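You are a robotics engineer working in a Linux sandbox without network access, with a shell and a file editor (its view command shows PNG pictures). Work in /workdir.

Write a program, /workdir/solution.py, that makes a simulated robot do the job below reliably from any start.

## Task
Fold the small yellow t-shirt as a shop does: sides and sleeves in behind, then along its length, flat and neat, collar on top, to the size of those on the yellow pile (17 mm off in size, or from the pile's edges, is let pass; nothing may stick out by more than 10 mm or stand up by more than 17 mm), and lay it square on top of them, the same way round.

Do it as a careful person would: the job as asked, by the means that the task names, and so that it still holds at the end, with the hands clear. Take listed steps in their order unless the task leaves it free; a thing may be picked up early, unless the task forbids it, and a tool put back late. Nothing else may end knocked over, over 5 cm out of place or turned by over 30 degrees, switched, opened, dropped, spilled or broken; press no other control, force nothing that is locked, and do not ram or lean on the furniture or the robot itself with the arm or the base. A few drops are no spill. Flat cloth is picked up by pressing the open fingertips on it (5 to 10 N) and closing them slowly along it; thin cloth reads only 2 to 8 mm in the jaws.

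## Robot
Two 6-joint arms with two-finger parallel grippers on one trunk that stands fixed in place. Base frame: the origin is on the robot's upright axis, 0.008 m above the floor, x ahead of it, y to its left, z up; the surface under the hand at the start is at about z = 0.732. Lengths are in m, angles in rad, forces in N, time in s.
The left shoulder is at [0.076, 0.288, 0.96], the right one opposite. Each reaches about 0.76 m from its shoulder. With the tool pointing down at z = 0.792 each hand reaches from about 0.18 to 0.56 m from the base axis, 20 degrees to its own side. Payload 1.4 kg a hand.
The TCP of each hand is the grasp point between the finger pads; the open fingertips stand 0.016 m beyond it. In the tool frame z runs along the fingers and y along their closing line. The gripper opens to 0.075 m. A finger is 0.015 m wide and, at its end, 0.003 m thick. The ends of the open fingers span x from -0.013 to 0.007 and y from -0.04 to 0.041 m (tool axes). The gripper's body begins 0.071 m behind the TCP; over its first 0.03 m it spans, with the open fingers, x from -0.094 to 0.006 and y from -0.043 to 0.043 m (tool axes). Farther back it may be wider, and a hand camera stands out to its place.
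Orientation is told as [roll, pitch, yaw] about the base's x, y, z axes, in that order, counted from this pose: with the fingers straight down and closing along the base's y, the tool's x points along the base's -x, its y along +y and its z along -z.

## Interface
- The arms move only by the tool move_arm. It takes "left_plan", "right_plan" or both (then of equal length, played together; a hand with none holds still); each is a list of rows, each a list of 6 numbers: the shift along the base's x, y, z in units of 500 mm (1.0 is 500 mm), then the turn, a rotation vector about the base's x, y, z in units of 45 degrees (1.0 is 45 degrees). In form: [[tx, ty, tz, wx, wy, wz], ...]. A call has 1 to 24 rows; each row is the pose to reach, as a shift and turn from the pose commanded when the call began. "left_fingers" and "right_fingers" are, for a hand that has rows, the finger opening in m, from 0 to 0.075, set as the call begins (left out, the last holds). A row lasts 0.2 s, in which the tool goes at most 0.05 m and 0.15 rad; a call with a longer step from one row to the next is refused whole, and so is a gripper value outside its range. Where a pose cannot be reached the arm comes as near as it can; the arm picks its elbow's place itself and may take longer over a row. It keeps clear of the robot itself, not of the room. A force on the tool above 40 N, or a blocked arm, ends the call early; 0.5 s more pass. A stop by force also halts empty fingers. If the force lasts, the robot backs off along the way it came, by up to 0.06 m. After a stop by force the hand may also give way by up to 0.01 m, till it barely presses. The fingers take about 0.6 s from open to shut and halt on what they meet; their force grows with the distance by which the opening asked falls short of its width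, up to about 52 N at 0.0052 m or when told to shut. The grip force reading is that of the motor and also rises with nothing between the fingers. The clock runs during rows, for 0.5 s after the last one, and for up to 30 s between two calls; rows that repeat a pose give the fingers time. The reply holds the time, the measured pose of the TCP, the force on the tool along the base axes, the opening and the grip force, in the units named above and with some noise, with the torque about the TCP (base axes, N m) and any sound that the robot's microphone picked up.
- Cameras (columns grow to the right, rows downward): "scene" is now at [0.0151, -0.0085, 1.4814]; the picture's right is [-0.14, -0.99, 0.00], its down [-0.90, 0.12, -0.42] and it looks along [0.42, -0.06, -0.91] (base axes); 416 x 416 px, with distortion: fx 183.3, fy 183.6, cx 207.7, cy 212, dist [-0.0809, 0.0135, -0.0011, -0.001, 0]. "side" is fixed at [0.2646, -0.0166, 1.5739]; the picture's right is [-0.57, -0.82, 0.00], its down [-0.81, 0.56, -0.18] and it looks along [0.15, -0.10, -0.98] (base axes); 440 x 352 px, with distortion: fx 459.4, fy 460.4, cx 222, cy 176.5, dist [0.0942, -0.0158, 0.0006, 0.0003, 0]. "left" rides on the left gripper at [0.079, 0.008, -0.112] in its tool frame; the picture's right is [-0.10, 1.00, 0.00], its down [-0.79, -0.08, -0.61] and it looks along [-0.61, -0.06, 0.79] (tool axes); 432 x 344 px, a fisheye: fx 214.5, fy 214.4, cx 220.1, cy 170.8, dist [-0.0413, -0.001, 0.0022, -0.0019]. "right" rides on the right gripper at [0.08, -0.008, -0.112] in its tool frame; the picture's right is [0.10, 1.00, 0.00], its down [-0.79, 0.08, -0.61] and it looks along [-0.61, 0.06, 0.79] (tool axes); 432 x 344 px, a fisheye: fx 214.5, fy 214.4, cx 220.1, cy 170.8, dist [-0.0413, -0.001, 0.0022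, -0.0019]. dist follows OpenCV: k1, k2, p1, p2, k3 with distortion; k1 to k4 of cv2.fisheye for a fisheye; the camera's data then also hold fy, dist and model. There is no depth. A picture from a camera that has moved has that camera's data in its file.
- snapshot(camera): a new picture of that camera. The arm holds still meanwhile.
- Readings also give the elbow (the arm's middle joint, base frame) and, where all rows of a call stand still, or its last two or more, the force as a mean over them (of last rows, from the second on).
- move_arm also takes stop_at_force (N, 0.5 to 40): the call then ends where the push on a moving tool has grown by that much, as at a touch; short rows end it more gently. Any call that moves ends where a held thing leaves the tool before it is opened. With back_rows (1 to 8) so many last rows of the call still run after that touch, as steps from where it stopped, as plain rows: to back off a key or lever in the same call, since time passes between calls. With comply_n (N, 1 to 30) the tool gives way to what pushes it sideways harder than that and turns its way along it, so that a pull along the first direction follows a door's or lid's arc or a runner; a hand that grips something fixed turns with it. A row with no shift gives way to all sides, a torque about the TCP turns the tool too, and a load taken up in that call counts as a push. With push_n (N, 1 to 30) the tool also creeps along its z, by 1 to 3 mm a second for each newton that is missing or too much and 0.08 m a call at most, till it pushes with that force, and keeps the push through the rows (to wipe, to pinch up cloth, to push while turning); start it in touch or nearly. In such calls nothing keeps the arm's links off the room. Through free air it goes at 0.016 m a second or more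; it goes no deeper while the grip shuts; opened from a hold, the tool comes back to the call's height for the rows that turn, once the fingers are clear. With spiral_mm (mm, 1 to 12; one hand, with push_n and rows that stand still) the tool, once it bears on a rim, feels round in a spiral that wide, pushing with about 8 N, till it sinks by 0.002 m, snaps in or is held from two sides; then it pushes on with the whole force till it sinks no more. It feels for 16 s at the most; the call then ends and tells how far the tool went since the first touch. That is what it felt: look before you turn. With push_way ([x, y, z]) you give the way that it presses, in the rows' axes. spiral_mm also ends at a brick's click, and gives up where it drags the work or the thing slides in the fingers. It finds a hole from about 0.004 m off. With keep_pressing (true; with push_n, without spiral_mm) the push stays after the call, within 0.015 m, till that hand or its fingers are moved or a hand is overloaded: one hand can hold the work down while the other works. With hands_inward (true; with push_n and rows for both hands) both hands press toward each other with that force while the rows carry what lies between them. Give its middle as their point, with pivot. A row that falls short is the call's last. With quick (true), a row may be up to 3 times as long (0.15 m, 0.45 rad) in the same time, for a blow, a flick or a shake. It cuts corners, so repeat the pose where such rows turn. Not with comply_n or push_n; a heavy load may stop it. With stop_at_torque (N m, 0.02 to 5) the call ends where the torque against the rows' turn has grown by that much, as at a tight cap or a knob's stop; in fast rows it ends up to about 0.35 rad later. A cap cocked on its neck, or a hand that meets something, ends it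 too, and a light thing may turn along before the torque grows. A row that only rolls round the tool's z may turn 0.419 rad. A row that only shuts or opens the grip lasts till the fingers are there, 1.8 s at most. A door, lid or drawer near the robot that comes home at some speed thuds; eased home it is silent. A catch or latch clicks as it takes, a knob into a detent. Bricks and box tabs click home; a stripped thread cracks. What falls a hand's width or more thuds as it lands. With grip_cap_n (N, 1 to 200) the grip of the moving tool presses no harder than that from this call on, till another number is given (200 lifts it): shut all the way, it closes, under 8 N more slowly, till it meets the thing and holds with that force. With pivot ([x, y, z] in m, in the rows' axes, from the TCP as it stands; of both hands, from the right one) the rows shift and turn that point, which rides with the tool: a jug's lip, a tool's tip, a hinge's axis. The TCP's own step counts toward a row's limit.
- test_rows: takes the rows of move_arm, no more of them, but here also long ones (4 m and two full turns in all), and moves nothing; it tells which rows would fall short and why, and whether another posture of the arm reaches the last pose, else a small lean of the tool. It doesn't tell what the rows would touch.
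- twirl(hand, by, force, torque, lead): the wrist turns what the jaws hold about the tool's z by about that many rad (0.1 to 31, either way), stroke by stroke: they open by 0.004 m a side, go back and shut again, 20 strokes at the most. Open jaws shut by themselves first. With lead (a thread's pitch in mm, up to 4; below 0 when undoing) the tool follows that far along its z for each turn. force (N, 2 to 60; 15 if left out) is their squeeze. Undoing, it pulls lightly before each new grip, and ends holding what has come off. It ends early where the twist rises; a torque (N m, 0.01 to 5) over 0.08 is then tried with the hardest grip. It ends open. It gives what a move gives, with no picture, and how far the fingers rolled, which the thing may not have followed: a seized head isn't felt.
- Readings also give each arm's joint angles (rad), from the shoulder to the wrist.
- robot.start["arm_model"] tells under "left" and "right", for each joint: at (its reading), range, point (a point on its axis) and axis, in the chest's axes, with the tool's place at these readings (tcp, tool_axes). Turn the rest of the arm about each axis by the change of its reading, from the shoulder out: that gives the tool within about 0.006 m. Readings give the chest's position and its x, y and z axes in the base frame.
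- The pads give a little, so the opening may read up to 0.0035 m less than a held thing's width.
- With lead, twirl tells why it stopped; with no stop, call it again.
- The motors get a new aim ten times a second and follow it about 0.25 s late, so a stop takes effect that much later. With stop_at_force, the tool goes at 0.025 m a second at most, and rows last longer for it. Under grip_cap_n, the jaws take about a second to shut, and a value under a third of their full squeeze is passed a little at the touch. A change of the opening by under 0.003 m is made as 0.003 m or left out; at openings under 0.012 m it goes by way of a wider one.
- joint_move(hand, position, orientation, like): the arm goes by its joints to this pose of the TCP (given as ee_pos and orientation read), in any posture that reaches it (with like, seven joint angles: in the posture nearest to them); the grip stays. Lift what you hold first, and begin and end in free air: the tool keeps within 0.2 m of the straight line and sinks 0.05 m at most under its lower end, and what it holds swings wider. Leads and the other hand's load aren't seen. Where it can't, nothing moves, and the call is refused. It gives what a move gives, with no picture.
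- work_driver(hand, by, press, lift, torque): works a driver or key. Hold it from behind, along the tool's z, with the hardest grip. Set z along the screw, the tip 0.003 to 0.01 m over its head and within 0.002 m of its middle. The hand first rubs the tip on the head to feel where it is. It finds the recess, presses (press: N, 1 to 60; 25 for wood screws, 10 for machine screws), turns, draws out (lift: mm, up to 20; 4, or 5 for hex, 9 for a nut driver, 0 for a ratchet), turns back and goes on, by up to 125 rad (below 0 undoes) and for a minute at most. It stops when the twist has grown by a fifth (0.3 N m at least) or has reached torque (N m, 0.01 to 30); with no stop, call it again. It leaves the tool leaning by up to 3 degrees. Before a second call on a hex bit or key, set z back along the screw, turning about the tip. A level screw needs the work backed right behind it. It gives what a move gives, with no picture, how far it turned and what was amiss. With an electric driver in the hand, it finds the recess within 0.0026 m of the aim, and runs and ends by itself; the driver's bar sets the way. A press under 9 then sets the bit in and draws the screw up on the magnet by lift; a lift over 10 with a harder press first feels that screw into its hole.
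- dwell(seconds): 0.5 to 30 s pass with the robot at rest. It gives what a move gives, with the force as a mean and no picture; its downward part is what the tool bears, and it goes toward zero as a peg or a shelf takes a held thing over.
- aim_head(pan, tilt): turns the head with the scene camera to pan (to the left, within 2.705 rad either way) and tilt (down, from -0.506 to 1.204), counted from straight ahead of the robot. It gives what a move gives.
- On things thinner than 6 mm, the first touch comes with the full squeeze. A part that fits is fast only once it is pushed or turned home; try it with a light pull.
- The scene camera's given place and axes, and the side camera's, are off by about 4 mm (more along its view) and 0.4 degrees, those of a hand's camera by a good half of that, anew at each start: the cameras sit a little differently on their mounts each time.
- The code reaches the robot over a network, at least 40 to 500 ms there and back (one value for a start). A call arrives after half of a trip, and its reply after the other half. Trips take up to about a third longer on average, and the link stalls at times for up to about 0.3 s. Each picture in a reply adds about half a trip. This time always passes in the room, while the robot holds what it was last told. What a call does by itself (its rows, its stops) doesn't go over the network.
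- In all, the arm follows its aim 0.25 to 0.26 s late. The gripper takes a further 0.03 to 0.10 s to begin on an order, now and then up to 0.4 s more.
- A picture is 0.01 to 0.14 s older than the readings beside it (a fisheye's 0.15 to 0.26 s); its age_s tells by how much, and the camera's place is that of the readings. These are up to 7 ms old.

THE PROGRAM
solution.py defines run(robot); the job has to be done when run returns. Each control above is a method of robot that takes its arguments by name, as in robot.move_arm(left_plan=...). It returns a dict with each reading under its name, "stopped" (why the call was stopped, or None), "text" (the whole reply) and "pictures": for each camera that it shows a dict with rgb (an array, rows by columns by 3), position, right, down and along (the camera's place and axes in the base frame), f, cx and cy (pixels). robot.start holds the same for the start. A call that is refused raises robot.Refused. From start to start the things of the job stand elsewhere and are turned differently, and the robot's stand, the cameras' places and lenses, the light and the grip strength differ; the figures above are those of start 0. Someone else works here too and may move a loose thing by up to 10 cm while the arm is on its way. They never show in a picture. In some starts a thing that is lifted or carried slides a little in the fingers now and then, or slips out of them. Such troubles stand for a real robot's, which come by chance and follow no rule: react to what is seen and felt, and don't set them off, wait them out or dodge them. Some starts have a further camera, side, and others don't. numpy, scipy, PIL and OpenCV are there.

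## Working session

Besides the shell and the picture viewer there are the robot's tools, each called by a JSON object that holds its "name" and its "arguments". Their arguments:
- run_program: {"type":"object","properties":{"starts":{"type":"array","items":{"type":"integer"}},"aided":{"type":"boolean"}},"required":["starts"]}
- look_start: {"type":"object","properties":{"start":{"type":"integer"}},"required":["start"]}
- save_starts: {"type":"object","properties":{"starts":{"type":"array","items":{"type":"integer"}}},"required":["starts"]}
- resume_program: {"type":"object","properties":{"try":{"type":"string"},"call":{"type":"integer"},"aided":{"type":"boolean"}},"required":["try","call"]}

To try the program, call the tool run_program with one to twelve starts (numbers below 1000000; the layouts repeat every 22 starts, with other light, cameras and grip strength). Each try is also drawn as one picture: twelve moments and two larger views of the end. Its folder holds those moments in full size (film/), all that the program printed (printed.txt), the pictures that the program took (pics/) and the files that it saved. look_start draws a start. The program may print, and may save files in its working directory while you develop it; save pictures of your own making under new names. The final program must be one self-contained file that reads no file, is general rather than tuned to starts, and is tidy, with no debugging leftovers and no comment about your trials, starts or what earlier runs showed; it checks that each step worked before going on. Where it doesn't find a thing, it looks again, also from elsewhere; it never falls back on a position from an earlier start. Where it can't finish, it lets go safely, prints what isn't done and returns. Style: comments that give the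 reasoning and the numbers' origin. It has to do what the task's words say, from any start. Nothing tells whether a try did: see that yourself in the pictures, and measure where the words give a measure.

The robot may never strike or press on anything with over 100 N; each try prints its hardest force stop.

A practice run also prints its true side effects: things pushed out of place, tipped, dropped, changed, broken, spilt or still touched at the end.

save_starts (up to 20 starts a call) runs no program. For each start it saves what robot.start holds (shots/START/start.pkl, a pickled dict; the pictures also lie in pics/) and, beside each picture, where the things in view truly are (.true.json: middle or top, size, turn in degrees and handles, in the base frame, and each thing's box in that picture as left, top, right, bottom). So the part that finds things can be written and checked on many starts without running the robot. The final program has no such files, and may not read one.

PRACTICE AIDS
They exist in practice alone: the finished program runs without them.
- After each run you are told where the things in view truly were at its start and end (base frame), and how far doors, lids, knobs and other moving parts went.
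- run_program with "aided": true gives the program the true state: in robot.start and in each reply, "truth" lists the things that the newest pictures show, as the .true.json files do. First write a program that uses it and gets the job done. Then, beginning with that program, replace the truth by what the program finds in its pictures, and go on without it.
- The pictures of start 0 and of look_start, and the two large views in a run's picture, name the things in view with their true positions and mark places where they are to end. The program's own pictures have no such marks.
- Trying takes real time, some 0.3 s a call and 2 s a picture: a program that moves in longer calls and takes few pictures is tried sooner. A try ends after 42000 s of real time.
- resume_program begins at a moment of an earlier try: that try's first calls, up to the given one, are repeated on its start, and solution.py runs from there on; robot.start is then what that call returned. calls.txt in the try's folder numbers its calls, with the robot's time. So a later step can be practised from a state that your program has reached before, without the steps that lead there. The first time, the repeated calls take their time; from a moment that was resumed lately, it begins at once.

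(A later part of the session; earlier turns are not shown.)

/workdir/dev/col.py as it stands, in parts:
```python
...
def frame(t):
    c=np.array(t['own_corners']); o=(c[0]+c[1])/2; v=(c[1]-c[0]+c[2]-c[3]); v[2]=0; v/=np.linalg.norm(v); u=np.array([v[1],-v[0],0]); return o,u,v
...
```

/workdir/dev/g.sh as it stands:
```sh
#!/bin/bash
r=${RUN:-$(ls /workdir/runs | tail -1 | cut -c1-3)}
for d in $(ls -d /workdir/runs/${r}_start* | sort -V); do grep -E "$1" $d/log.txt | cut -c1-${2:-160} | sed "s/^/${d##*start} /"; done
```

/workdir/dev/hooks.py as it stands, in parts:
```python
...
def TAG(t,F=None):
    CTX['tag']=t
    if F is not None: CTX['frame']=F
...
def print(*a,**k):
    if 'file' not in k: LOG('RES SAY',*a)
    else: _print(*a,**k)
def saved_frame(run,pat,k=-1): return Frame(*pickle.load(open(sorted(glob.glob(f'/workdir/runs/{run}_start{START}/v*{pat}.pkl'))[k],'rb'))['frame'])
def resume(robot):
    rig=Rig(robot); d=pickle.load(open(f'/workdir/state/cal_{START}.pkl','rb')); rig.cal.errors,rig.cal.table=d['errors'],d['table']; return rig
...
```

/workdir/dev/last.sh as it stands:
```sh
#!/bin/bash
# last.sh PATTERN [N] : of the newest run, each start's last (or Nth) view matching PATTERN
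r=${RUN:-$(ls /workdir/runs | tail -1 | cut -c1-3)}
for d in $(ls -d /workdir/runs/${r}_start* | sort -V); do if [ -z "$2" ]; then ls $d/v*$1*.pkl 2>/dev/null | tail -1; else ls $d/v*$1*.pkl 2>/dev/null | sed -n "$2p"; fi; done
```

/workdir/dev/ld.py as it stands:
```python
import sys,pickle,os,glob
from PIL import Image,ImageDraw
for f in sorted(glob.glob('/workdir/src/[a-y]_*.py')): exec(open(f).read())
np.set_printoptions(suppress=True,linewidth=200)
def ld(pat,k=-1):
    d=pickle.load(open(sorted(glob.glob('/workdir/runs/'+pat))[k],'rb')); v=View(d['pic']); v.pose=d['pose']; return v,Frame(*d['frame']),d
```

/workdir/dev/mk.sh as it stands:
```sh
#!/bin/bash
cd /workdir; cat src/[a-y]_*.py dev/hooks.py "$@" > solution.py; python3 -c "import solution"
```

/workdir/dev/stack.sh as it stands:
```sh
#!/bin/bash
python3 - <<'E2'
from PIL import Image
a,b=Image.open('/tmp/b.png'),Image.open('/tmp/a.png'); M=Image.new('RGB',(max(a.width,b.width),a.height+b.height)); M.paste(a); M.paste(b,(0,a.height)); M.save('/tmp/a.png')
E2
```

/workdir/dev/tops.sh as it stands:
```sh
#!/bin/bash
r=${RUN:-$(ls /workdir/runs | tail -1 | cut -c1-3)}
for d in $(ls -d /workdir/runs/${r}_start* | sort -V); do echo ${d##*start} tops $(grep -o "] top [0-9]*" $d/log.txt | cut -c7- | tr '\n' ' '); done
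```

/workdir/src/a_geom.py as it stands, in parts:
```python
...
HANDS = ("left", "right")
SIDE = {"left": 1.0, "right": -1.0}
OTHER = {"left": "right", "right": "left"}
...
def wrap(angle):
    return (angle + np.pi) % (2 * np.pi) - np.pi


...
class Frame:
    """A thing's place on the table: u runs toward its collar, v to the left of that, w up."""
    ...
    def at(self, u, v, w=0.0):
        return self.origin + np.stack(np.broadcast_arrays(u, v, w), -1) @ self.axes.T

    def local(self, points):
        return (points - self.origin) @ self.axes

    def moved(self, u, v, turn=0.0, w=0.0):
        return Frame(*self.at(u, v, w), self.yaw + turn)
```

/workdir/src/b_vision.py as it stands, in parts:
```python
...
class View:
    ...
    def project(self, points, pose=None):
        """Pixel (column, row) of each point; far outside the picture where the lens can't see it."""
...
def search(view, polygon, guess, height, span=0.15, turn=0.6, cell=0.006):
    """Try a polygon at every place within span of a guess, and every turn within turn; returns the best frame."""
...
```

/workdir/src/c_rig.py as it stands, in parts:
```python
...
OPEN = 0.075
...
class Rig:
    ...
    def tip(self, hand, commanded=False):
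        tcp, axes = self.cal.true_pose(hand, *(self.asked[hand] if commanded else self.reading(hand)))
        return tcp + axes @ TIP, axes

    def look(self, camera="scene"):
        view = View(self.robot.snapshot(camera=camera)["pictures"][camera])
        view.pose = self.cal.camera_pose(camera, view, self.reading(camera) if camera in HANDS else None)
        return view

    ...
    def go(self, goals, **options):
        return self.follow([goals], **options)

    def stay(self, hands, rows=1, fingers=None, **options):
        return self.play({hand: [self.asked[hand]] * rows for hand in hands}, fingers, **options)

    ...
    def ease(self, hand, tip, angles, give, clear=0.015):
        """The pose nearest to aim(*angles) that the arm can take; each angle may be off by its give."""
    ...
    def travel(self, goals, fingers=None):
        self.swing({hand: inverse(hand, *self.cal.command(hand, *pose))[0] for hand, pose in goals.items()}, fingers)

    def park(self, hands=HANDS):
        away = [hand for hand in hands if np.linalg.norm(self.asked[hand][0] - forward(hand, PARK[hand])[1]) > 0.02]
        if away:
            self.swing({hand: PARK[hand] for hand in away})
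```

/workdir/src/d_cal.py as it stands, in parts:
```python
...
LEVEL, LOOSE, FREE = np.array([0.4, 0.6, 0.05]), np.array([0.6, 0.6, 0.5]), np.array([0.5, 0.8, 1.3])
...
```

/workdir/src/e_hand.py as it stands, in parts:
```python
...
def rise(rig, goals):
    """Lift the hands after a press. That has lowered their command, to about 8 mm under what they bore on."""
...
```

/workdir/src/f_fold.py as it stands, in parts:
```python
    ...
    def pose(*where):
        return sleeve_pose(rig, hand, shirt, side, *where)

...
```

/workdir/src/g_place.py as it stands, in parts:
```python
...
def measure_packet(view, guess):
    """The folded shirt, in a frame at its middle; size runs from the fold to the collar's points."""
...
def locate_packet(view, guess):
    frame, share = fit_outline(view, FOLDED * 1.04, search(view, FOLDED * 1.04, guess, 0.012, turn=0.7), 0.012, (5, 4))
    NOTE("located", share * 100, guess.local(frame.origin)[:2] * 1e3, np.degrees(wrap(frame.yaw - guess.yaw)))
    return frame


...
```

```bash
cd /workdir; dev/g.sh 'RES (FAIL|SAY|strip|fold|packet|side grip)' 130 | sed 's/RES //'; W=130 python3 dev/top.py $(dev/last.sh strip 1) / $(dev/last.sh turn 1) / $(dev/last.sh t_packet) / $(dev/last.sh t_laid)
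```

```text
0 strip [166 171] [84 83 82 86 90] [83 84 84 86 85] [412 -2]
0 strip [167 172] [85 84 83 85 88] [83 85 84 85 88] [419 -4]
0 fold 0.0 23.5 18 -0.0
0 packet 222 [175 188] [2 0] 1.5
0 side grip 5.3
1 strip [170 175] [90 85 85 88 90] [85 86 85 87 87] [416 4]
1 strip [175 174] [93 92 82 87 89] [86 86 89 88 86] [413 21]
1 fold 0.0 21.2 26 -4.0
1 packet 221 [180 192] [1 -2] -0.3
1 side grip 4.8
4 strip [175 180] [88 90 86 91 91] [87 88 89 89 90] [416 0]
4 fold 0.0 19.6 26 -1.5
4 packet 216 [192 199] [1 -5] -0.1
4 side grip 3.2
6 strip [163 171] [83 83 82 85 87] [80 83 83 85 86] [413 6]
6 strip [170 168] [90 85 79 84 92] [78 83 87 84 82] [414 1]
6 fold 0.0 14.8 26 2.1
6 packet 215 [174 182] [-2 -1] -0.4
6 side grip 4.3
7 strip [160 173] [84 81 81 86 88] [77 84 84 85 86] [414 5]
7 strip [167 171] [90 84 79 85 90] [72 83 87 85 82] [415 -3]
7 fold 0.0 25.2 25 5.1
7 FAIL Trouble("the folded shirt's ends can't be made out") | run:1170 main:1174 lay_on_pile:1082 measure_packet:1029
9 strip [162 181] [86 83 82 90 92] [75 84 86 88 91] [417 -1]
9 fold 0.0 24.6 25 1.2
9 packet 218 [184 196] [-2 -1] 1.3
9 side grip 3.2
10 strip [148 183] [76 83 80 87 92] [58 123 94 83 95] [415 -4]
10 strip [183 177] [121 121 100 83 88] [89 91 74 84 97] [370 112]
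10 strip [178 180] [65 109 117 65 92] [83 92 84 87 92] [386 87]
10 strip [169 181] [60 60 118 56 97] [58 79 92 90 88] [387 82]
10 strip [173 188] [61 61 123 60 101] [57 69 92 93 87] [407 49]
10 FAIL Trouble("the collar can't be made out") | run:1170 main:1174 fold_length:970 find_strip:949
11 strip [162 178] [83 84 84 88 91] [82 83 84 87 89] [413 2]
11 fold 0.0 25.0 26 2.3
11 FAIL Trouble("the folded shirt's ends can't be made out") | run:1170 main:1174 lay_on_pile:1082 measure_packet:1029
12 strip [165 174] [84 84 85 86 89] [82 85 83 86 89] [411 6]
12 strip [167 172] [83 84 86 87 86] [85 84 83 86 92] [421 5]
12 SAY A pinch missed; looking again.
12 strip [168 171] [84 85 85 86 84] [84 84 83 84 90] [431 -3]
12 SAY A pinch missed; looking again.
12 strip [168 171] [83 85 85 86 84] [86 85 84 84 88] [428 -1]
12 strip [170 172] [85 86 84 86 85] [84 86 85 85 87] [425 1]
12 SAY A pinch missed; looking again.
12 strip [169 172] [85 84 84 86 88] [84 85 85 85 85] [436 1]
12 FAIL Trouble('the shoulders could not be picked up') | run:1170 main:1174 fold_length:1014
13 strip [161 192] [81 84 88 93 96] [82 84 87 92 97] [419 -14]
13 strip [165 187] [87 86 84 96 105] [79 86 92 90 88] [419 -20]
13 SAY A pinch missed; looking again.
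13 strip [163 191] [83 86 87 93 102] [82 86 90 93 90] [430 6]
13 fold 0.0 35 26 2.4
13 packet 212 [189 206] [-6 -5] -2.4
13 side grip 7.9
15 strip [162 178] [83 83 84 88 89] [77 84 86 87 88] [417 6]
15 strip [166 180] [84 84 88 88 87] [83 86 86 89 91] [417 -6]
15 fold 0.0 24.6 26 -0.1
15 packet 220 [184 197] [-1 0] 1.5
15 side grip 5.0
20 strip [171 175] [89 85 84 88 88] [84 86 86 87 88] [412 3]
20 strip [182 174] [81 90 78 86 92] [83 90 94 88 84] [416 13]
20 SAY A pinch missed; looking again.
20 strip [178 173] [90 88 84 88 88] [88 89 88 87 85] [438 -3]
20 strip [180 174] [97 89 78 87 90] [81 89 93 87 82] [418 7]
20 fold 0.0 17.0 26 6.6
20 fold -30 12.0 5 2.0
20 packet 222 [180 198] [2 2] -0.4
20 side grip 5.5
```

View /tmp/a.png

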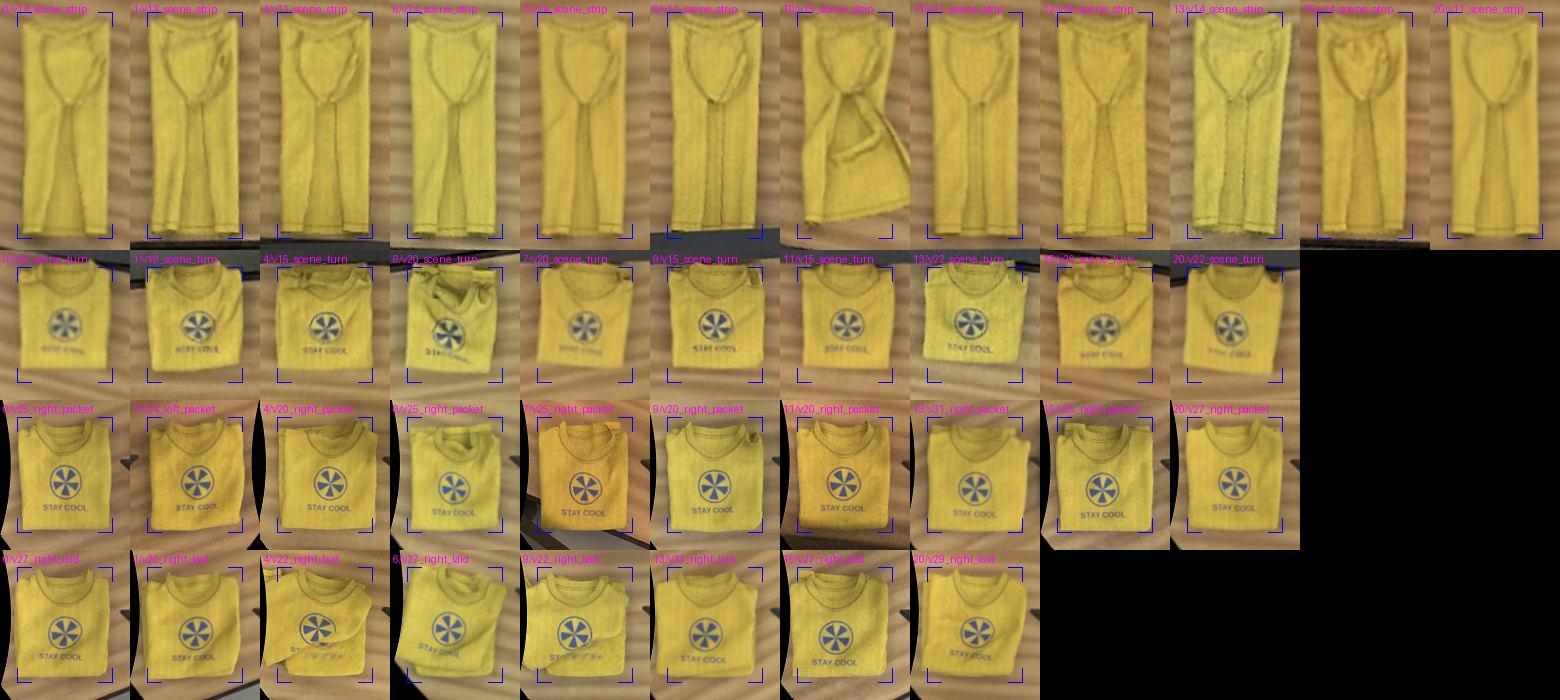

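```bash
cd /workdir && dev/tops.sh; W=300 python3 dev/top.py runs/031_start{0,4,6,9,15}/v*t_packet.pkl / runs/031_start{1,7,11,13,20}/v*t_packet.pkl; cp /tmp/a.png /tmp/b.png;  W=150 python3 dev/top.py runs/031_start{0,4,6,9,15}/v*cend.pkl; dev/stack.sh; grep -E '^len' runs/031_start12/log.txt | sed -n '11,22p' | cut -c1-150
```

```text
0 tops 16 16 16 33 33 32 32 31 31 35 44 43 38 38 37 37 51 51 49 49 47 47 46 46 38
1 tops 13 13 13 12 12 30 36 27 27 31 39 33 33 30 30 51 50 48 48 44 44 46 46 45
4 tops 14 14 14 33 34 27 27 33 40 33 33 64 62 48 48 44 44 43 43 47
6 tops 13 13 13 12 12 26 31 30 26 26 30 40 32 32 32 32 59 58 59 59 53 53 48 48 48
7 tops 14 14 14 13 13 25 34 32 29 29 34 38 33 33 33 33 52 51 49 49 48 48 50
9 tops 15 15 15 34 40 28 28 33 39 30 30 53 52 44 44 45 45 45 45 38
10 tops 14 14 14 35 35 33 45 46 41 41 40 44 45 40 40 47 47 51 51 57 57 58 58 59
11 tops 14 14 14 35 33 26 26 33 37 31 31 59 57 45 45 44 44 45
12 tops 12 12 12 14 14 28 35 34 28 28 27 27 28 36 30 30 29 29 30 30 30 30 28 28 30 30
13 tops 12 12 12 12 12 34 33 24 24 24 32 34 28 28 33 33 28 28 55 55 39 39 37 37 36 36 37 37 37 37 41
15 tops 13 13 13 22 22 34 36 36 33 33 32 37 36 36 35 35 54 53 47 47 46 46 46 46 37
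20 tops 14 14 14 28 32 30 30 30 40 31 31 30 30 30 30 30 30 76 75 75 43 43 43 43 42 42 42
len      t=139.5 rt=496 l tip=[-76.3 579.  228.1] lag=[-0.   1.6 -1.7] [-0.1 -0.4 -0.1] F=[0.9, 2.3, 0.4] gap=74.9 gf=0.1 m=0.24 
len      t=139.5 rt=496 r tip=[-164.8 -559.5  230.2] lag=[ 0.8 -0.3  0.2] [ 0.  -0.3  0.4] F=[-0.4, 1.7, -1.9] gap=74.6 gf=0.1 m=0.24 
len      t=147.1 rt=500 l tip=[423.9  86.6  68.6] lag=[ 0.5  1.3 -1.4] [0.2 0.3 0.3] F=[-12.2, 2.0, 0.3] gap=35.8 gf=0.1 m=0.13 
len      t=147.1 rt=500 r tip=[426.7 -84.7  71.6] lag=[-0.1  0.5  1.6] [ 0.  -0.2 -0.2] F=[-4.5, -0.2, 0.7] gap=35.5 gf=0.1 m=0.11 
len      t=149.0 rt=506 l tip=[423.   67.2  12.4] lag=[-0.4  1.9  0.4] [0.1 0.2 0. ] F=[-1.7, 1.8, 1.5] gap=35.8 gf=0.1 m=0.15 
len      t=149.0 rt=506 r tip=[428.7 -64.6  13.7] lag=[1.9 0.7 1.6] [-0.1 -0.4 -0. ] F=[7.4, 1.8, -0.5] gap=35.5 gf=0.1 m=0.09 
len      t=150.8 rt=527 l tip=[427.   63.8   7.8] lag=[ 3.5 -1.1 -4.4] [-0.8 -0.8 -0.1] F=[-4.7, 1.5, 6.7] gap=36.0 gf=0.3 m=0.15 
len      t=150.8 rt=527 r tip=[432.1 -61.5   7.9] lag=[ 5.1  3.7 -4.5] [ 1.1 -1.2  0.3] F=[1.5, -0.1, 5.9] gap=35.7 gf=0.3 m=0.10 
len      t=152.9 rt=555 l tip=[429.   60.3   7.2] lag=[ 5.5 -4.3 -5.3] [-1.9 -1.5 -0.3] F=[2.3, 0.6, 8.2] gap=2.9 gf=56.2 m=0.16 
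len      t=152.9 rt=555 r tip=[435.8 -57.7   6.8] lag=[ 8.6  7.5 -5.9] [ 1.8 -2.1  0.3] F=[-8.4, -2.4, 7.5] gap=0.0 gf=43.5 m=0.09 
len      t=154.0 rt=571 l tip=[433.9  61.1   7.9] lag=[10.2 -3.4 -4.7] [-1.4 -2.5  0.1] F=[-2.5, 1.3, 6.6] gap=35.8 gf=0.1 m=0.15 
len      t=154.0 rt=571 r tip=[440.1 -59.4   7.8] lag=[12.7  6.  -5. ] [ 1.7 -3.   0.2] F=[-4.5, -2.7, 5.6] gap=35.8 gf=0.0 m=0.09 
```

View /tmp/a.png

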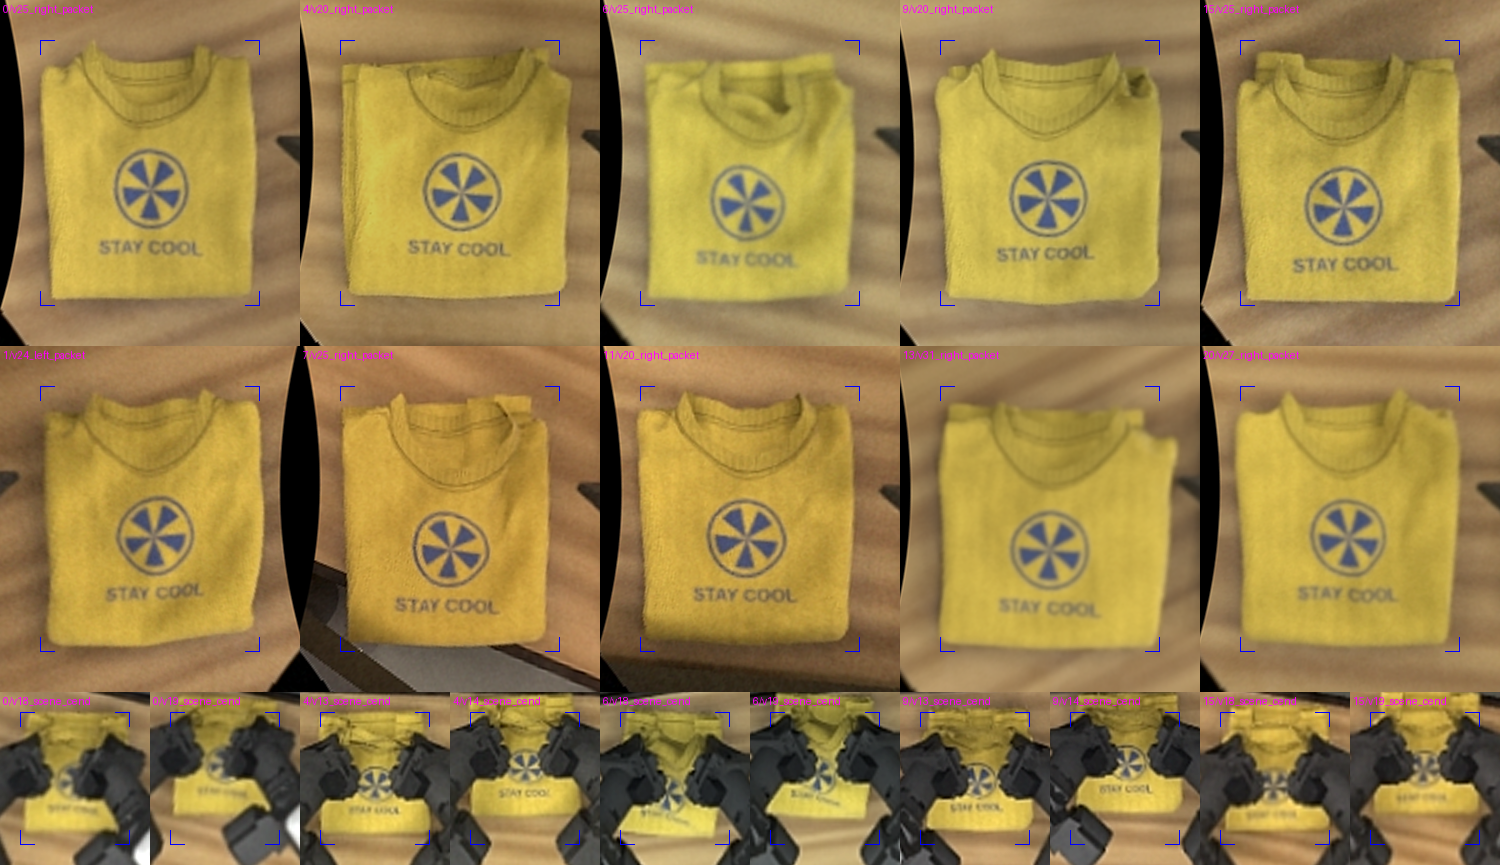

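```bash
cd /workdir && RUN=025 dev/tops.sh; grep -n -E "snapshot" runs/031_start11/calls.txt | tail -12 | cut -c1-80; cat > dev/s2.py <<'EOF'
def side_views(rig,C,hand='right'):
    for yaw in (0.0,np.pi/2,-np.pi/2):
        A=Frame(*C.origin,wrap(2*C.yaw)/2+yaw)
        for h in (hand,OTHER[hand]):
            try: p=rig.ease(h,A.at(-0.10,0,0.075),(A.yaw,0.85,0),np.array([0.3,0.3,0.2]))
            except Trouble: continue
            rig.travel({h:rig.ease(h,A.at(-0.10,0,0.15),(A.yaw,0.85,0),FREE)},fingers=OPEN); rig.go({h:p}); TAG('low',C); rig.look(h); rig.go({h:rig.ease(h,A.at(-0.10,0,0.15),(A.yaw,0.85,0),FREE)}); rig.park(); break
EOF
cat > dev/v.py <<'EOF'
def main(robot):
    rig=resume(robot); C=saved_frame('031','turn',0).moved(0.22,0); C=locate_packet(rig.look(),C); side_views(rig,C)
EOF
dev/mk.sh dev/s2.py dev/v.py
```

```text
19 tops 30 32 32 63 60
41 tops 31 36 35 56 45
63 tops 32 37 36 44 38
85 tops 28 34 33 64 15
107 tops 33 35 34 42 43
129 tops 33 37 35
151 tops 31 37 35 63 46
173 tops 30 32 32 64 47
195 tops 30 30 30
217 tops 25 34 32 65 57
239 tops 31 32 31 66 59
261 tops 28 34 32 57
31:31 47.7 s snapshot
33:33 50.9 s snapshot
39:39 61.7 s snapshot
42:42 68.3 s snapshot
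48:48 83.2 s snapshot
50:50 84.4 s snapshot
57:57 101.6 s snapshot
60:60 108.6 s snapshot
67:67 124.7 s snapshot
69:69 128.7 s snapshot
75:75 140.1 s snapshot
77:77 143.5 s snapshot
```

{"name": "resume_program", "arguments": {"try": "031_start11", "call": 57, "aided": true}}

```text
start 11: the program ran to its end; ended at 128 s after 11 calls; force stops 0; side effects: none; picture: runs/032_start11/film.png
truly, at the start (base frame, m): small yellow t-shirt middle [0.441, -0.026, 0.735], its own corners (two of the hem, then the upper outer ends) [[0.208, -0.191, 0.735], [0.211, 0.142, 0.735], [0.558, 0.225, 0.736], [0.554, -0.279, 0.736]], the middle of its top edge [0.644, -0.028, 0.735], 100% lying open; folded yellow t-shirt middle [0.302, -0.443, 0.764], turned -85.0 degrees; folded yellow t-shirt middle [0.314, -0.433, 0.743], turned -88.0 degrees
truly, at the end (base frame, m): small yellow t-shirt middle [0.298, -0.022, 0.747], its own corners (two of the hem, then the upper outer ends) [[0.197, -0.048, 0.74], [0.209, 0.029, 0.738], [0.315, -0.026, 0.744], [0.263, 0.029, 0.753]], the middle of its top edge [0.195, -0.022, 0.744], 25% lying open; folded yellow t-shirt middle [0.302, -0.443, 0.764], turned -85.0 degrees; folded yellow t-shirt middle [0.314, -0.433, 0.743], turned -88.0 degrees
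```

```bash
cd /workdir && cat > dev/low.py <<'EOF'
exec(open('/workdir/dev/ld.py').read())
ims=[]
for f in sys.argv[1:]:
    v,F,d=ld(f.split('runs/')[1]); c=F.local(v.pose[0]); a=np.round(np.arctan2(-c[1],-c[0])/(np.pi/2))*np.pi/2; A=F.moved(0,0,a); r=0.0007
    uv=v.project(A.at(0,0.18-np.arange(514)*r,0.07-np.arange(200)[:,None]*r)).astype(np.float32); im=cv2.remap(d['pic']['rgb'],uv[...,0],uv[...,1],2); im=(im*(220/np.percentile(im[...,0],95))).clip(0,255).astype(np.uint8); ims.append(im); print((c*1e3).round())
Image.fromarray(np.vstack([np.hstack((ims+[ims[0]*0]*3)[k:k+3]) for k in range(0,len(ims),3)])).save('/tmp/a.png')
EOF
python3 dev/low.py runs/032*/v*low.pkl; dev/g.sh FAIL
```

```text
[ -5. 247. 100.]
[  -5. -253.  102.]
```

View /tmp/a.png

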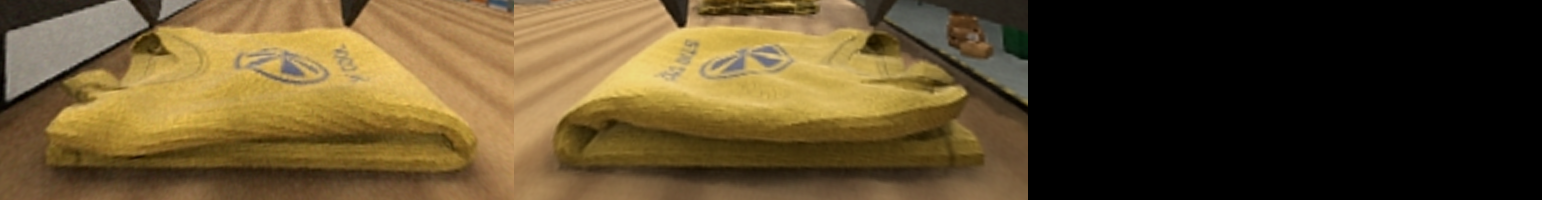

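```bash
cd /workdir && cat > dev/v.py <<'EOF'
def pat(rig,C,u,v,push=10,du=0.0):
    def P(z,u=u,g=np.array([0.1,0.3,0.03])): return {h:rig.ease(h,C.at(u,-SIDE[h]*v,z),(C.yaw+np.pi-SIDE[h]*np.pi/2,0.65,0),g) for h in HANDS}
    rig.travel(P(0.08),fingers=0.05); rig.go(P(0.015)); o=dict(push_n=push,push_way=[0,0,-1]); rig.stay(HANDS,6,**o); rise(rig,P(0.08)); rig.look()
def main(robot):
    rig=resume(robot); C=saved_frame('031','turn',0).moved(0.22,0); C=locate_packet(rig.look(),C); C=Frame(*C.origin,wrap(C.yaw+np.pi)-np.pi); TAG('pat',C.moved(-0.22,0)); rig.look()
    for u in (0.06,0.0,-0.075): pat(rig,C,u,0.075)
    rig.park(); rig.look(); side_views(rig,C)
EOF
dev/mk.sh dev/s2.py dev/v.py
```

```text
(no output)
```

{"name": "resume_program", "arguments": {"try": "031_start11", "call": 57, "aided": true}}

```text
start 11: the program ran to its end; ended at 157 s after 29 calls; force stops 0; side effects: none; picture: runs/033_start11/film.png
truly, at the start (base frame, m): small yellow t-shirt middle [0.441, -0.026, 0.735], its own corners (two of the hem, then the upper outer ends) [[0.208, -0.191, 0.735], [0.211, 0.142, 0.735], [0.558, 0.225, 0.736], [0.554, -0.279, 0.736]], the middle of its top edge [0.644, -0.028, 0.735], 100% lying open; folded yellow t-shirt middle [0.302, -0.443, 0.764], turned -85.0 degrees; folded yellow t-shirt middle [0.314, -0.433, 0.743], turned -88.0 degrees
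truly, at the end (base frame, m): small yellow t-shirt middle [0.301, -0.023, 0.747], its own corners (two of the hem, then the upper outer ends) [[0.198, -0.043, 0.74], [0.212, 0.025, 0.738], [0.319, -0.026, 0.744], [0.264, 0.025, 0.755]], the middle of its top edge [0.197, -0.023, 0.745], 25% lying open; folded yellow t-shirt middle [0.302, -0.443, 0.764], turned -85.0 degrees; folded yellow t-shirt middle [0.314, -0.433, 0.743], turned -88.0 degrees
```

```bash
cd /workdir && python3 dev/low.py runs/033*/v*low.pkl; dev/g.sh FAIL; dev/tops.sh; dev/g.sh '^pat.*r tip' 150 | head -12
```

```text
[ -3. 248. 101.]
[  -5. -251.  102.]
11 tops 45 41 40 40 40
11 pat      t=107.4 rt=3 r tip=[280.9  76.2  79.6] lag=[-0.9 -1.  -0.4] [-0.4  0.3 -0.4] F=[1.2, 0.8, 0.6] gap=50.2 gf=0.1 m=0.35 
11 pat      t=108.8 rt=7 r tip=[280.1  75.1  15.9] lag=[-0.2  0.   1. ] [-0.1 -0.1 -0.3] F=[-1.6, -0.7, 2.2] gap=50.6 gf=0.0 m=0.25 
11 pat      t=110.6 rt=27 r tip=[278.   66.4  10.1] lag=[ 1.8  7.9 -4.6] [ 2.2 -0.6  0.6] F=[0.6, -1.1, 6.7] gap=50.2 gf=0.1 m=0.25 
11 pat      t=112.4 rt=38 r tip=[281.9  76.   82.2] lag=[-1.8 -1.   2.1] [-0.   0.3 -0.1] F=[-0.1, 0.6, -2.9] gap=50.2 gf=0.0 m=0.35 
11 pat      t=113.8 rt=39 r tip=[220.6  74.9  80. ] lag=[-0.5  0.   0. ] [0.1 0.2 0.1] F=[-0.9, -1.0, -0.6] gap=50.2 gf=0.1 m=0.56 
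11 pat      t=115.2 rt=43 r tip=[220.5  74.8  16.1] lag=[-0.4  0.2  1.1] [0.1 0.1 0.1] F=[-1.1, -1.0, 3.3] gap=50.2 gf=0.1 m=0.48 
11 pat      t=117.0 rt=61 r tip=[218.1  68.1   9. ] lag=[ 1.9  6.3 -5.9] [ 2.  -0.3  0.6] F=[-1.2, -2.0, 6.9] gap=50.2 gf=0.0 m=0.47 
11 pat      t=118.8 rt=72 r tip=[221.7  73.8  82.3] lag=[-1.6  1.1  2.2] [0.3 0.5 0.2] F=[0.4, -0.7, -3.4] gap=50.2 gf=0.1 m=0.56 
11 pat      t=120.2 rt=73 r tip=[146.5  75.4  80.8] lag=[-1.4 -0.3  0.7] [-0.3  0.1  0.1] F=[-2.0, -0.6, -0.1] gap=50.2 gf=0.0 m=0.85 
11 pat      t=121.6 rt=78 r tip=[145.7  75.4  16.9] lag=[-0.7 -0.3  1.9] [-0.3  0.1  0.1] F=[-3.2, -0.3, 3.7] gap=50.2 gf=0.1 m=0.79 
11 pat      t=123.4 rt=97 r tip=[143.8  70.9   7.5] lag=[ 1.2  3.8 -7.5] [ 1.2 -0.1  0.4] F=[-2.0, -1.9, 10.6] gap=50.6 gf=0.1 m=0.79 
11 pat      t=125.2 rt=108 r tip=[147.3  75.3  81.9] lag=[-2.1 -0.3  1.7] [0.  0.4 0.2] F=[0.3, 0.5, -3.8] gap=50.2 gf=0.0 m=0.86 
```

View /tmp/a.png

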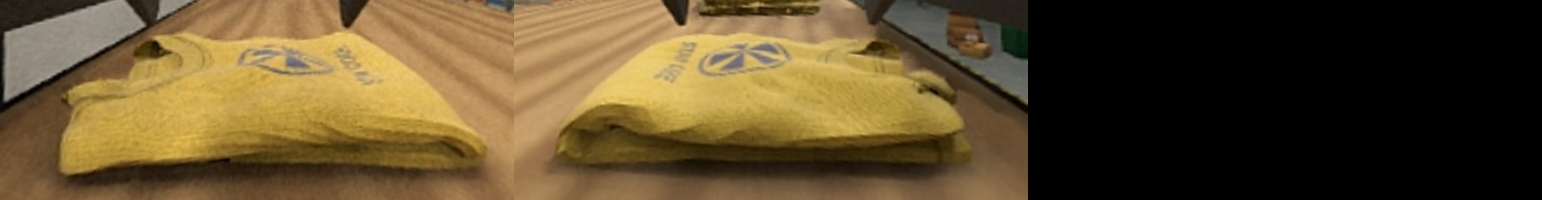

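```bash
cd /workdir && for r in 029 031; do for d in $(ls -d runs/${r}_start* | sort -V); do python3 - $d <<'EOF'
import sys,re
L=[l for l in open(sys.argv[1]+'/log.txt') if l.startswith('len ')]
prev={}
out=[]
for l in L:
    h=l.split()[3]; g=float(re.search(r'gap=([-\d.]+)',l)[1]); lag=re.search(r'lag=(\[.*?\] \[.*?\])',l)[1]; m=re.search(r' m=([-\d.]+)',l)[1]; tip=re.search(r'tip=\[(.*?)\]',l)[1].split()
    if prev.get(h,0)>30 and g<10: out.append(f"{h} g={g} m={m} u={float(tip[0]):.0f} z={float(tip[2]):.0f}")
    prev[h]=g
if out: print(sys.argv[1][5:],' | '.join(out))
EOF
done; done; RUN=031 dev/g.sh 'RES shoulders' | sed 's/RES shoulders//'; python3 - <<'EOF'
exec(open('/workdir/dev/ld.py').read())
for s in (0,1,4,6,7,9,11,12,13,15,20):
    v,F,d=ld(f'031_start{s}/v*len.pkl'); print(s,[ (np.degrees(np.arcsin(d['tips'][h][1][2,1]))*SIDE[h]).round(1) for h in HANDS],[np.arccos(-d['tips'][h][1][2,2]).round(2) for h in HANDS],end='; ')
EOF
```

```text
029_start1 l g=5.5 m=1.03 u=423 z=6 | r g=2.9 m=0.10 u=436 z=8
029_start4 l g=4.1 m=0.52 u=429 z=7 | r g=0.0 m=0.17 u=426 z=10 | l g=7.0 m=0.42 u=420 z=7 | r g=2.0 m=0.20 u=425 z=9
029_start6 l g=1.9 m=0.47 u=428 z=7 | r g=2.7 m=0.13 u=425 z=11
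029_start9 l g=3.0 m=0.65 u=425 z=6 | r g=3.0 m=0.39 u=427 z=7
029_start11 l g=1.9 m=0.12 u=430 z=8 | r g=3.5 m=0.46 u=428 z=5
029_start12 l g=2.6 m=0.11 u=435 z=9 | r g=2.1 m=0.12 u=426 z=7
029_start13 l g=0.0 m=0.10 u=426 z=14 | r g=1.8 m=0.91 u=421 z=6 | l g=2.3 m=0.12 u=419 z=14 | r g=3.1 m=0.75 u=418 z=6
031_start0 l g=3.4 m=0.34 u=430 z=8 | r g=3.4 m=0.12 u=424 z=7
031_start1 l g=3.5 m=0.83 u=426 z=6 | r g=2.9 m=0.11 u=430 z=8
031_start4 l g=2.9 m=0.38 u=428 z=7 | r g=2.3 m=0.21 u=426 z=9
031_start6 l g=1.4 m=0.16 u=433 z=7 | r g=3.0 m=0.09 u=427 z=12
031_start7 l g=2.0 m=0.47 u=431 z=7 | r g=5.2 m=0.29 u=427 z=6
031_start9 l g=3.0 m=0.59 u=425 z=6 | r g=2.8 m=0.40 u=428 z=7
031_start11 l g=3.2 m=0.09 u=430 z=7 | r g=4.5 m=0.41 u=426 z=4
031_start12 l g=2.9 m=0.16 u=429 z=7 | r g=0.0 m=0.09 u=436 z=7 | l g=3.0 m=0.11 u=424 z=8 | r g=0.0 m=0.08 u=436 z=7 | l g=3.0 m=0.09 u=423 z=8 | r g=1.1 m=0.09 u=431 z=6
031_start13 l g=0.0 m=0.11 u=423 z=10 | r g=4.2 m=0.80 u=429 z=6 | l g=1.9 m=0.11 u=414 z=12 | r g=3.1 m=0.74 u=419 z=6
031_start15 l g=2.9 m=0.23 u=426 z=7 | r g=2.2 m=0.08 u=428 z=14
031_start20 l g=1.2 m=0.25 u=432 z=7 | r g=3.1 m=0.09 u=432 z=5 | l g=2.0 m=0.14 u=431 z=7 | r g=3.5 m=0.11 u=422 z=5
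0  [441 437] [3.4, 3.4] pull 15.0 [213 -82]
1  [437 437] [3.5, 2.9] pull 70 [184 38]
4  [439 437] [2.9, 2.3] pull 15.0 [202 -12]
6  [444 439] [1.4, 3.0] pull 60 [203 17]
7  [442 437] [2.0, 4.9] pull 40 [175 82]
9  [437 437] [3.0, 2.5] pull 40 [179 62]
11  [437 436] [3.2, 4.5] pull 5.0 [211 -28]
13  [424 428] [1.9, 3.1] pull 25.0 [199 -45]
15  [437 439] [2.9, 2.2] pull 55 [211 -7]
20  [444 432] [2.0, 3.5] pull 20.0 [213 -8]
0 [np.float64(0.1), np.float64(1.7)] [np.float64(0.65), np.float64(0.66)]; 1 [np.float64(0.2), np.float64(2.8)] [np.float64(0.65), np.float64(0.68)]; 4 [np.float64(0.0), np.float64(-0.1)] [np.float64(0.65), np.float64(0.65)]; 6 [np.float64(-0.0), np.float64(0.9)] [np.float64(0.64), np.float64(0.65)]; 7 [np.float64(0.1), np.float64(0.1)] [np.float64(0.65), np.float64(0.65)]; 9 [np.float64(-0.2), np.float64(-0.1)] [np.float64(0.65), np.float64(0.65)]; 11 [np.float64(0.3), np.float64(-0.1)] [np.float64(0.65), np.float64(0.65)]; 12 [np.float64(-0.2), np.float64(0.1)] [np.float64(0.65), np.float64(0.65)]; 13 [np.float64(2.7), np.float64(-0.3)] [np.float64(0.68), np.float64(0.65)]; 15 [np.float64(-0.0), np.float64(1.1)] [np.float64(0.65), np.float64(0.66)]; 20 [np.float64(-0.1), np.float64(0.2)] [np.float64(0.65), np.float64(0.65)]; 
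```

```bash
cd /workdir && cat > dev/wide.py <<'EOF'
exec(open('/workdir/dev/ld.py').read())
ims=[]; N=int(os.environ.get('W',260))
for f in sys.argv[1:]:
    v,F,d=ld(f.split('runs/')[1]); r=0.66/N
    uv=v.project(F.at(0.53-np.arange(N)[:,None]*r,0.33-np.arange(N)*r,0.006)).astype(np.float32); a=cv2.remap(d['pic']['rgb'],uv[...,0],uv[...,1],2); a=(a*(210/np.percentile(a[...,0],90))).clip(0,255).astype(np.uint8); cv2.putText(a,f.split('start')[1][:-4],(3,10),0,0.35,(255,0,255)); ims.append(a)
n=1560//N
Image.fromarray(np.vstack([np.hstack((ims+[ims[0]*0]*n)[k:k+min(n,len(ims))]) for k in range(0,len(ims),n)])).save('/tmp/a.png')
EOF
python3 dev/wide.py runs/031_start10/v{04,06,08,09,10,11}*; RUN=031 dev/g.sh 'RES (pinched|edge|shove)' | sed 's/RES //' | awk '{s=$1; $1=""; a[s]=a[s] $0 ";"} END{for(k in a) print k, a[k]}' | sed 's/pinched/P/g; s/edge/e/g' | sort -n
```

```text
0  P -1 r 3.0 [-3 -10] -1.3 [323 219]; e [-2 -1] 48; shove [-20 0] 0.0 [245 -78]; P 1 l 3.0 [1 8] 1.6 [319 223]; e [12 5] 48; e [1 -5] 48; shove [-30 0] 0.0 [214 -82];
1  shove [-10 80] 0.0 [254 197]; P -1 l 3.1 [1 -10] -1.1 [318 220]; e [2 -1] 48; P 1 l 3.1 [-5 13] 2.1 [325 218]; e [2 -1] 48; shove [-90 -120] -10.2 [189 61];
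4  P -1 r 3.2 [-8 -13] -2.1 [326 218]; e [2 2] 48; P 1 l 3.2 [-8 14] 2.2 [328 216]; e [2 2] 48;
6  shove [-100 60] 0.0 [238 154]; P -1 l 3.5 [1 -12] -1.1 [319 219]; e [12 8] 48; e [13 -7] 48; P 1 l 3.0 [-2 7] 1.2 [323 221]; e [-1 1] 48; shove [-60 -120] -11.3 [209 15];
7  shove [-20 0] 0.0 [212 127]; P -1 l 3.2 [0 -16] -1.4 [319 216]; e [10 8] 48; e [11 -4] 48; P 1 l 3.2 [-2 6] 1.0 [322 225]; e [2 1] 48; shove [-40 -40] -3.2 [180 79];
9  P -1 r 3.2 [-10 -15] -2.4 [329 216]; e [-9 -1] 47; P 1 l 3.0 [-7 12] 2.1 [326 219]; e [1 -1] 48;
10  shove [-10 140] 0.0 [264 198]; P -1 l 2.0 [21 0] 1.5 [300 228]; e [62 1] 33; e [39 -1] 36; P 1 l 3.1 [-11 10] 2.5 [330 218]; e [9 4] 47; e [-1 -5] 46; shove [-90 -140] -18.9 [202 36]; shove [50 120] -34 [198 40]; shove [30 40] -20.3 [205 29]; shove [20 60] -16.4 [191 56]; shove [20 0] -10.8 [205 30];
11  P -1 r 3.2 [-4 -11] -1.6 [323 219]; e [-2 -1] 48; P 1 l 3.2 [-2 11] 1.8 [322 219]; e [-5 0] 48;
12  shove [-50 60] 0.0 [244 -35]; P -1 r 3.8 [3 -2] 0.1 [314 231]; e [14 3] 48; e [-3 -4] 48; shove [10 20] 0.0 [254 -20]; P 1 l 2.6 [0 7] 1.4 [317 229]; e [-1 -1] 48; shove [-40 20] 0.0 [213 1]; shove [-20 0] -0.5 [212 2]; shove [-20 0] -0.4 [213 2];
13  shove [-20 0] 0.0 [248 14]; P -1 r 3.3 [-1 -9] -1.6 [324 221]; e [-3 -2] 48; P 1 l 2.7 [2 11] 1.5 [321 220]; e [14 9] 48; e [15 2] 34; shove [-40 -80] 19.7 [190 -45];
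15  shove [-40 60] 0.0 [255 -4]; P -1 r 2.9 [-2 -9] -1.2 [323 224]; e [14 -3] 48; e [-9 -6] 48; P 1 l 2.5 [-7 12] 2.0 [325 222]; e [2 1] 48; shove [-40 0] 8.3 [214 -7];
20  P -1 l 2.7 [1 -12] -1.0 [319 220]; e [1 0] 48; P 1 l 3.1 [-1 12] 1.9 [320 218]; e [2 0] 48; shove [-40 -180] -5.5 [211 16]; shove [-10 -20] -0.9 [215 -7];
```

View /tmp/a.png

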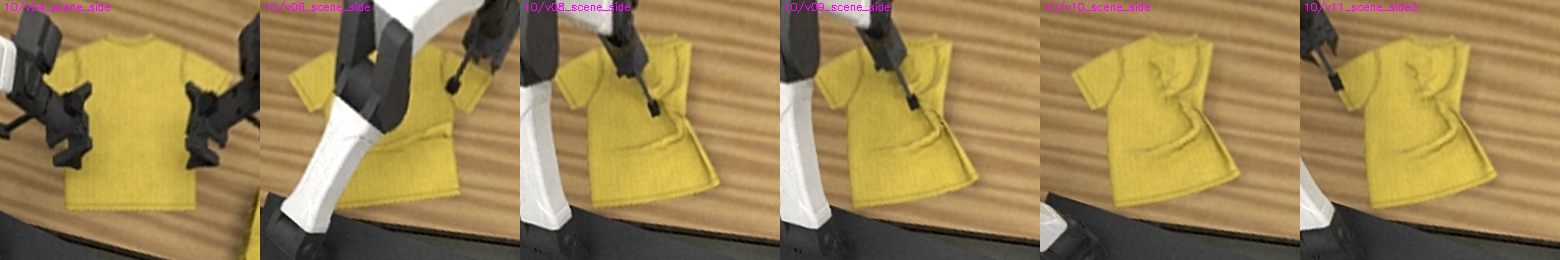

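```bash
cd /workdir && python3 - <<'EOF'
exec(open('/workdir/dev/ld.py').read())
def NOTE(*a): pass
for s in (0,1,13,15,20,6):
    v,F,d=ld(f'031_start{s}/v*t_packet.pkl'); P=measure_packet(v,F.moved(0.22,0)); t=[x for x in d['truth'] if 'own_corners' in x][0]
    v2,F2,d2=ld(f'031_start{s}/v*t_laid.pkl'); t2=[x for x in d2['truth'] if 'own_corners' in x][0]; G=F2.moved(0.22,0)
    if s==0: print(t); print([x for x in d2['truth'] if 'own_corners' not in x][:1])
    key=[k for k in t if k in('middle','pos','position','centre')][0]
    Q=measure_packet(v2,G)
    print(s,(P.frame.local(np.array(t[key]))*1e3).round(),'laid',(G.local(np.array(t2[key]))*1e3).round(),'seen',(G.local(Q.frame.origin)*1e3).round(),round(Q.length*1e3),(Q.widths*1e3).round(),round(np.degrees(Q.frame.yaw-G.yaw),1),[(G.local(np.array(x[key]))*1e3).round() for x in d2['truth'] if 'folded' in x['name']])
EOF
```

```text
{'name': 'small yellow t-shirt', 'centre': [0.439, -0.28, 0.745], 'corners': [[0.315, -0.311, 0.739], [0.489, -0.403, 0.743], [0.568, -0.249, 0.745], [0.389, -0.164, 0.755]], 'top_z': 0.77, 'own_corners': [[0.548, -0.268, 0.738], [0.491, -0.379, 0.738], [0.439, -0.251, 0.74], [0.455, -0.328, 0.744]], 'lies_open': 0.25, 'neck': [0.536, -0.325, 0.74]}
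[{'name': 'folded yellow t-shirt', 'centre': [0.346, -0.517, 0.763], 'size': [0.189, 0.229, 0.021], 'yaw': -116.0, 'tilt': 0, 'foot_top_z': [0.752, 0.773]}]
0 [-16.   2.  21.] laid [-13.  12.  16.] seen [4. 7. 0.] 214 [186. 192.] -0.5 [array([-3., -6., -7.]), array([  4.,   5., -28.])]
1 [-13.   1.  18.] laid [-10.  12.  15.] seen [2. 8. 0.] 212 [191. 197.] 1.2 [array([-2., -2., -9.]), array([  5.,   5., -30.])]
13 [-8. -1. 16.] laid [-5. 21. 13.] seen [ 3. 17.  0.] 212 [197. 196.] -1.8 [array([-2., -7., -9.]), array([  4.,  -0., -30.])]
15 [-13.   0.  18.] laid [-10.  16.  14.] seen [ 4. 10.  0.] 213 [188. 195.] -1.2 [array([-2., -4., -9.]), array([  4.,   6., -30.])]
20 [-10.  -1.  18.] laid [-6.  6. 15.] seen [5. 6. 0.] 213 [185. 216.] -6.8 [array([-2., -5., -9.]), array([  9.,  -1., -30.])]
6 [-12.   5.  18.] laid [ 8. 17. 13.] seen [9. 7. 0.] 223 [186. 189.] -8.0 [array([ -0.,   1., -11.]), array([ 13.,  11., -32.])]
```

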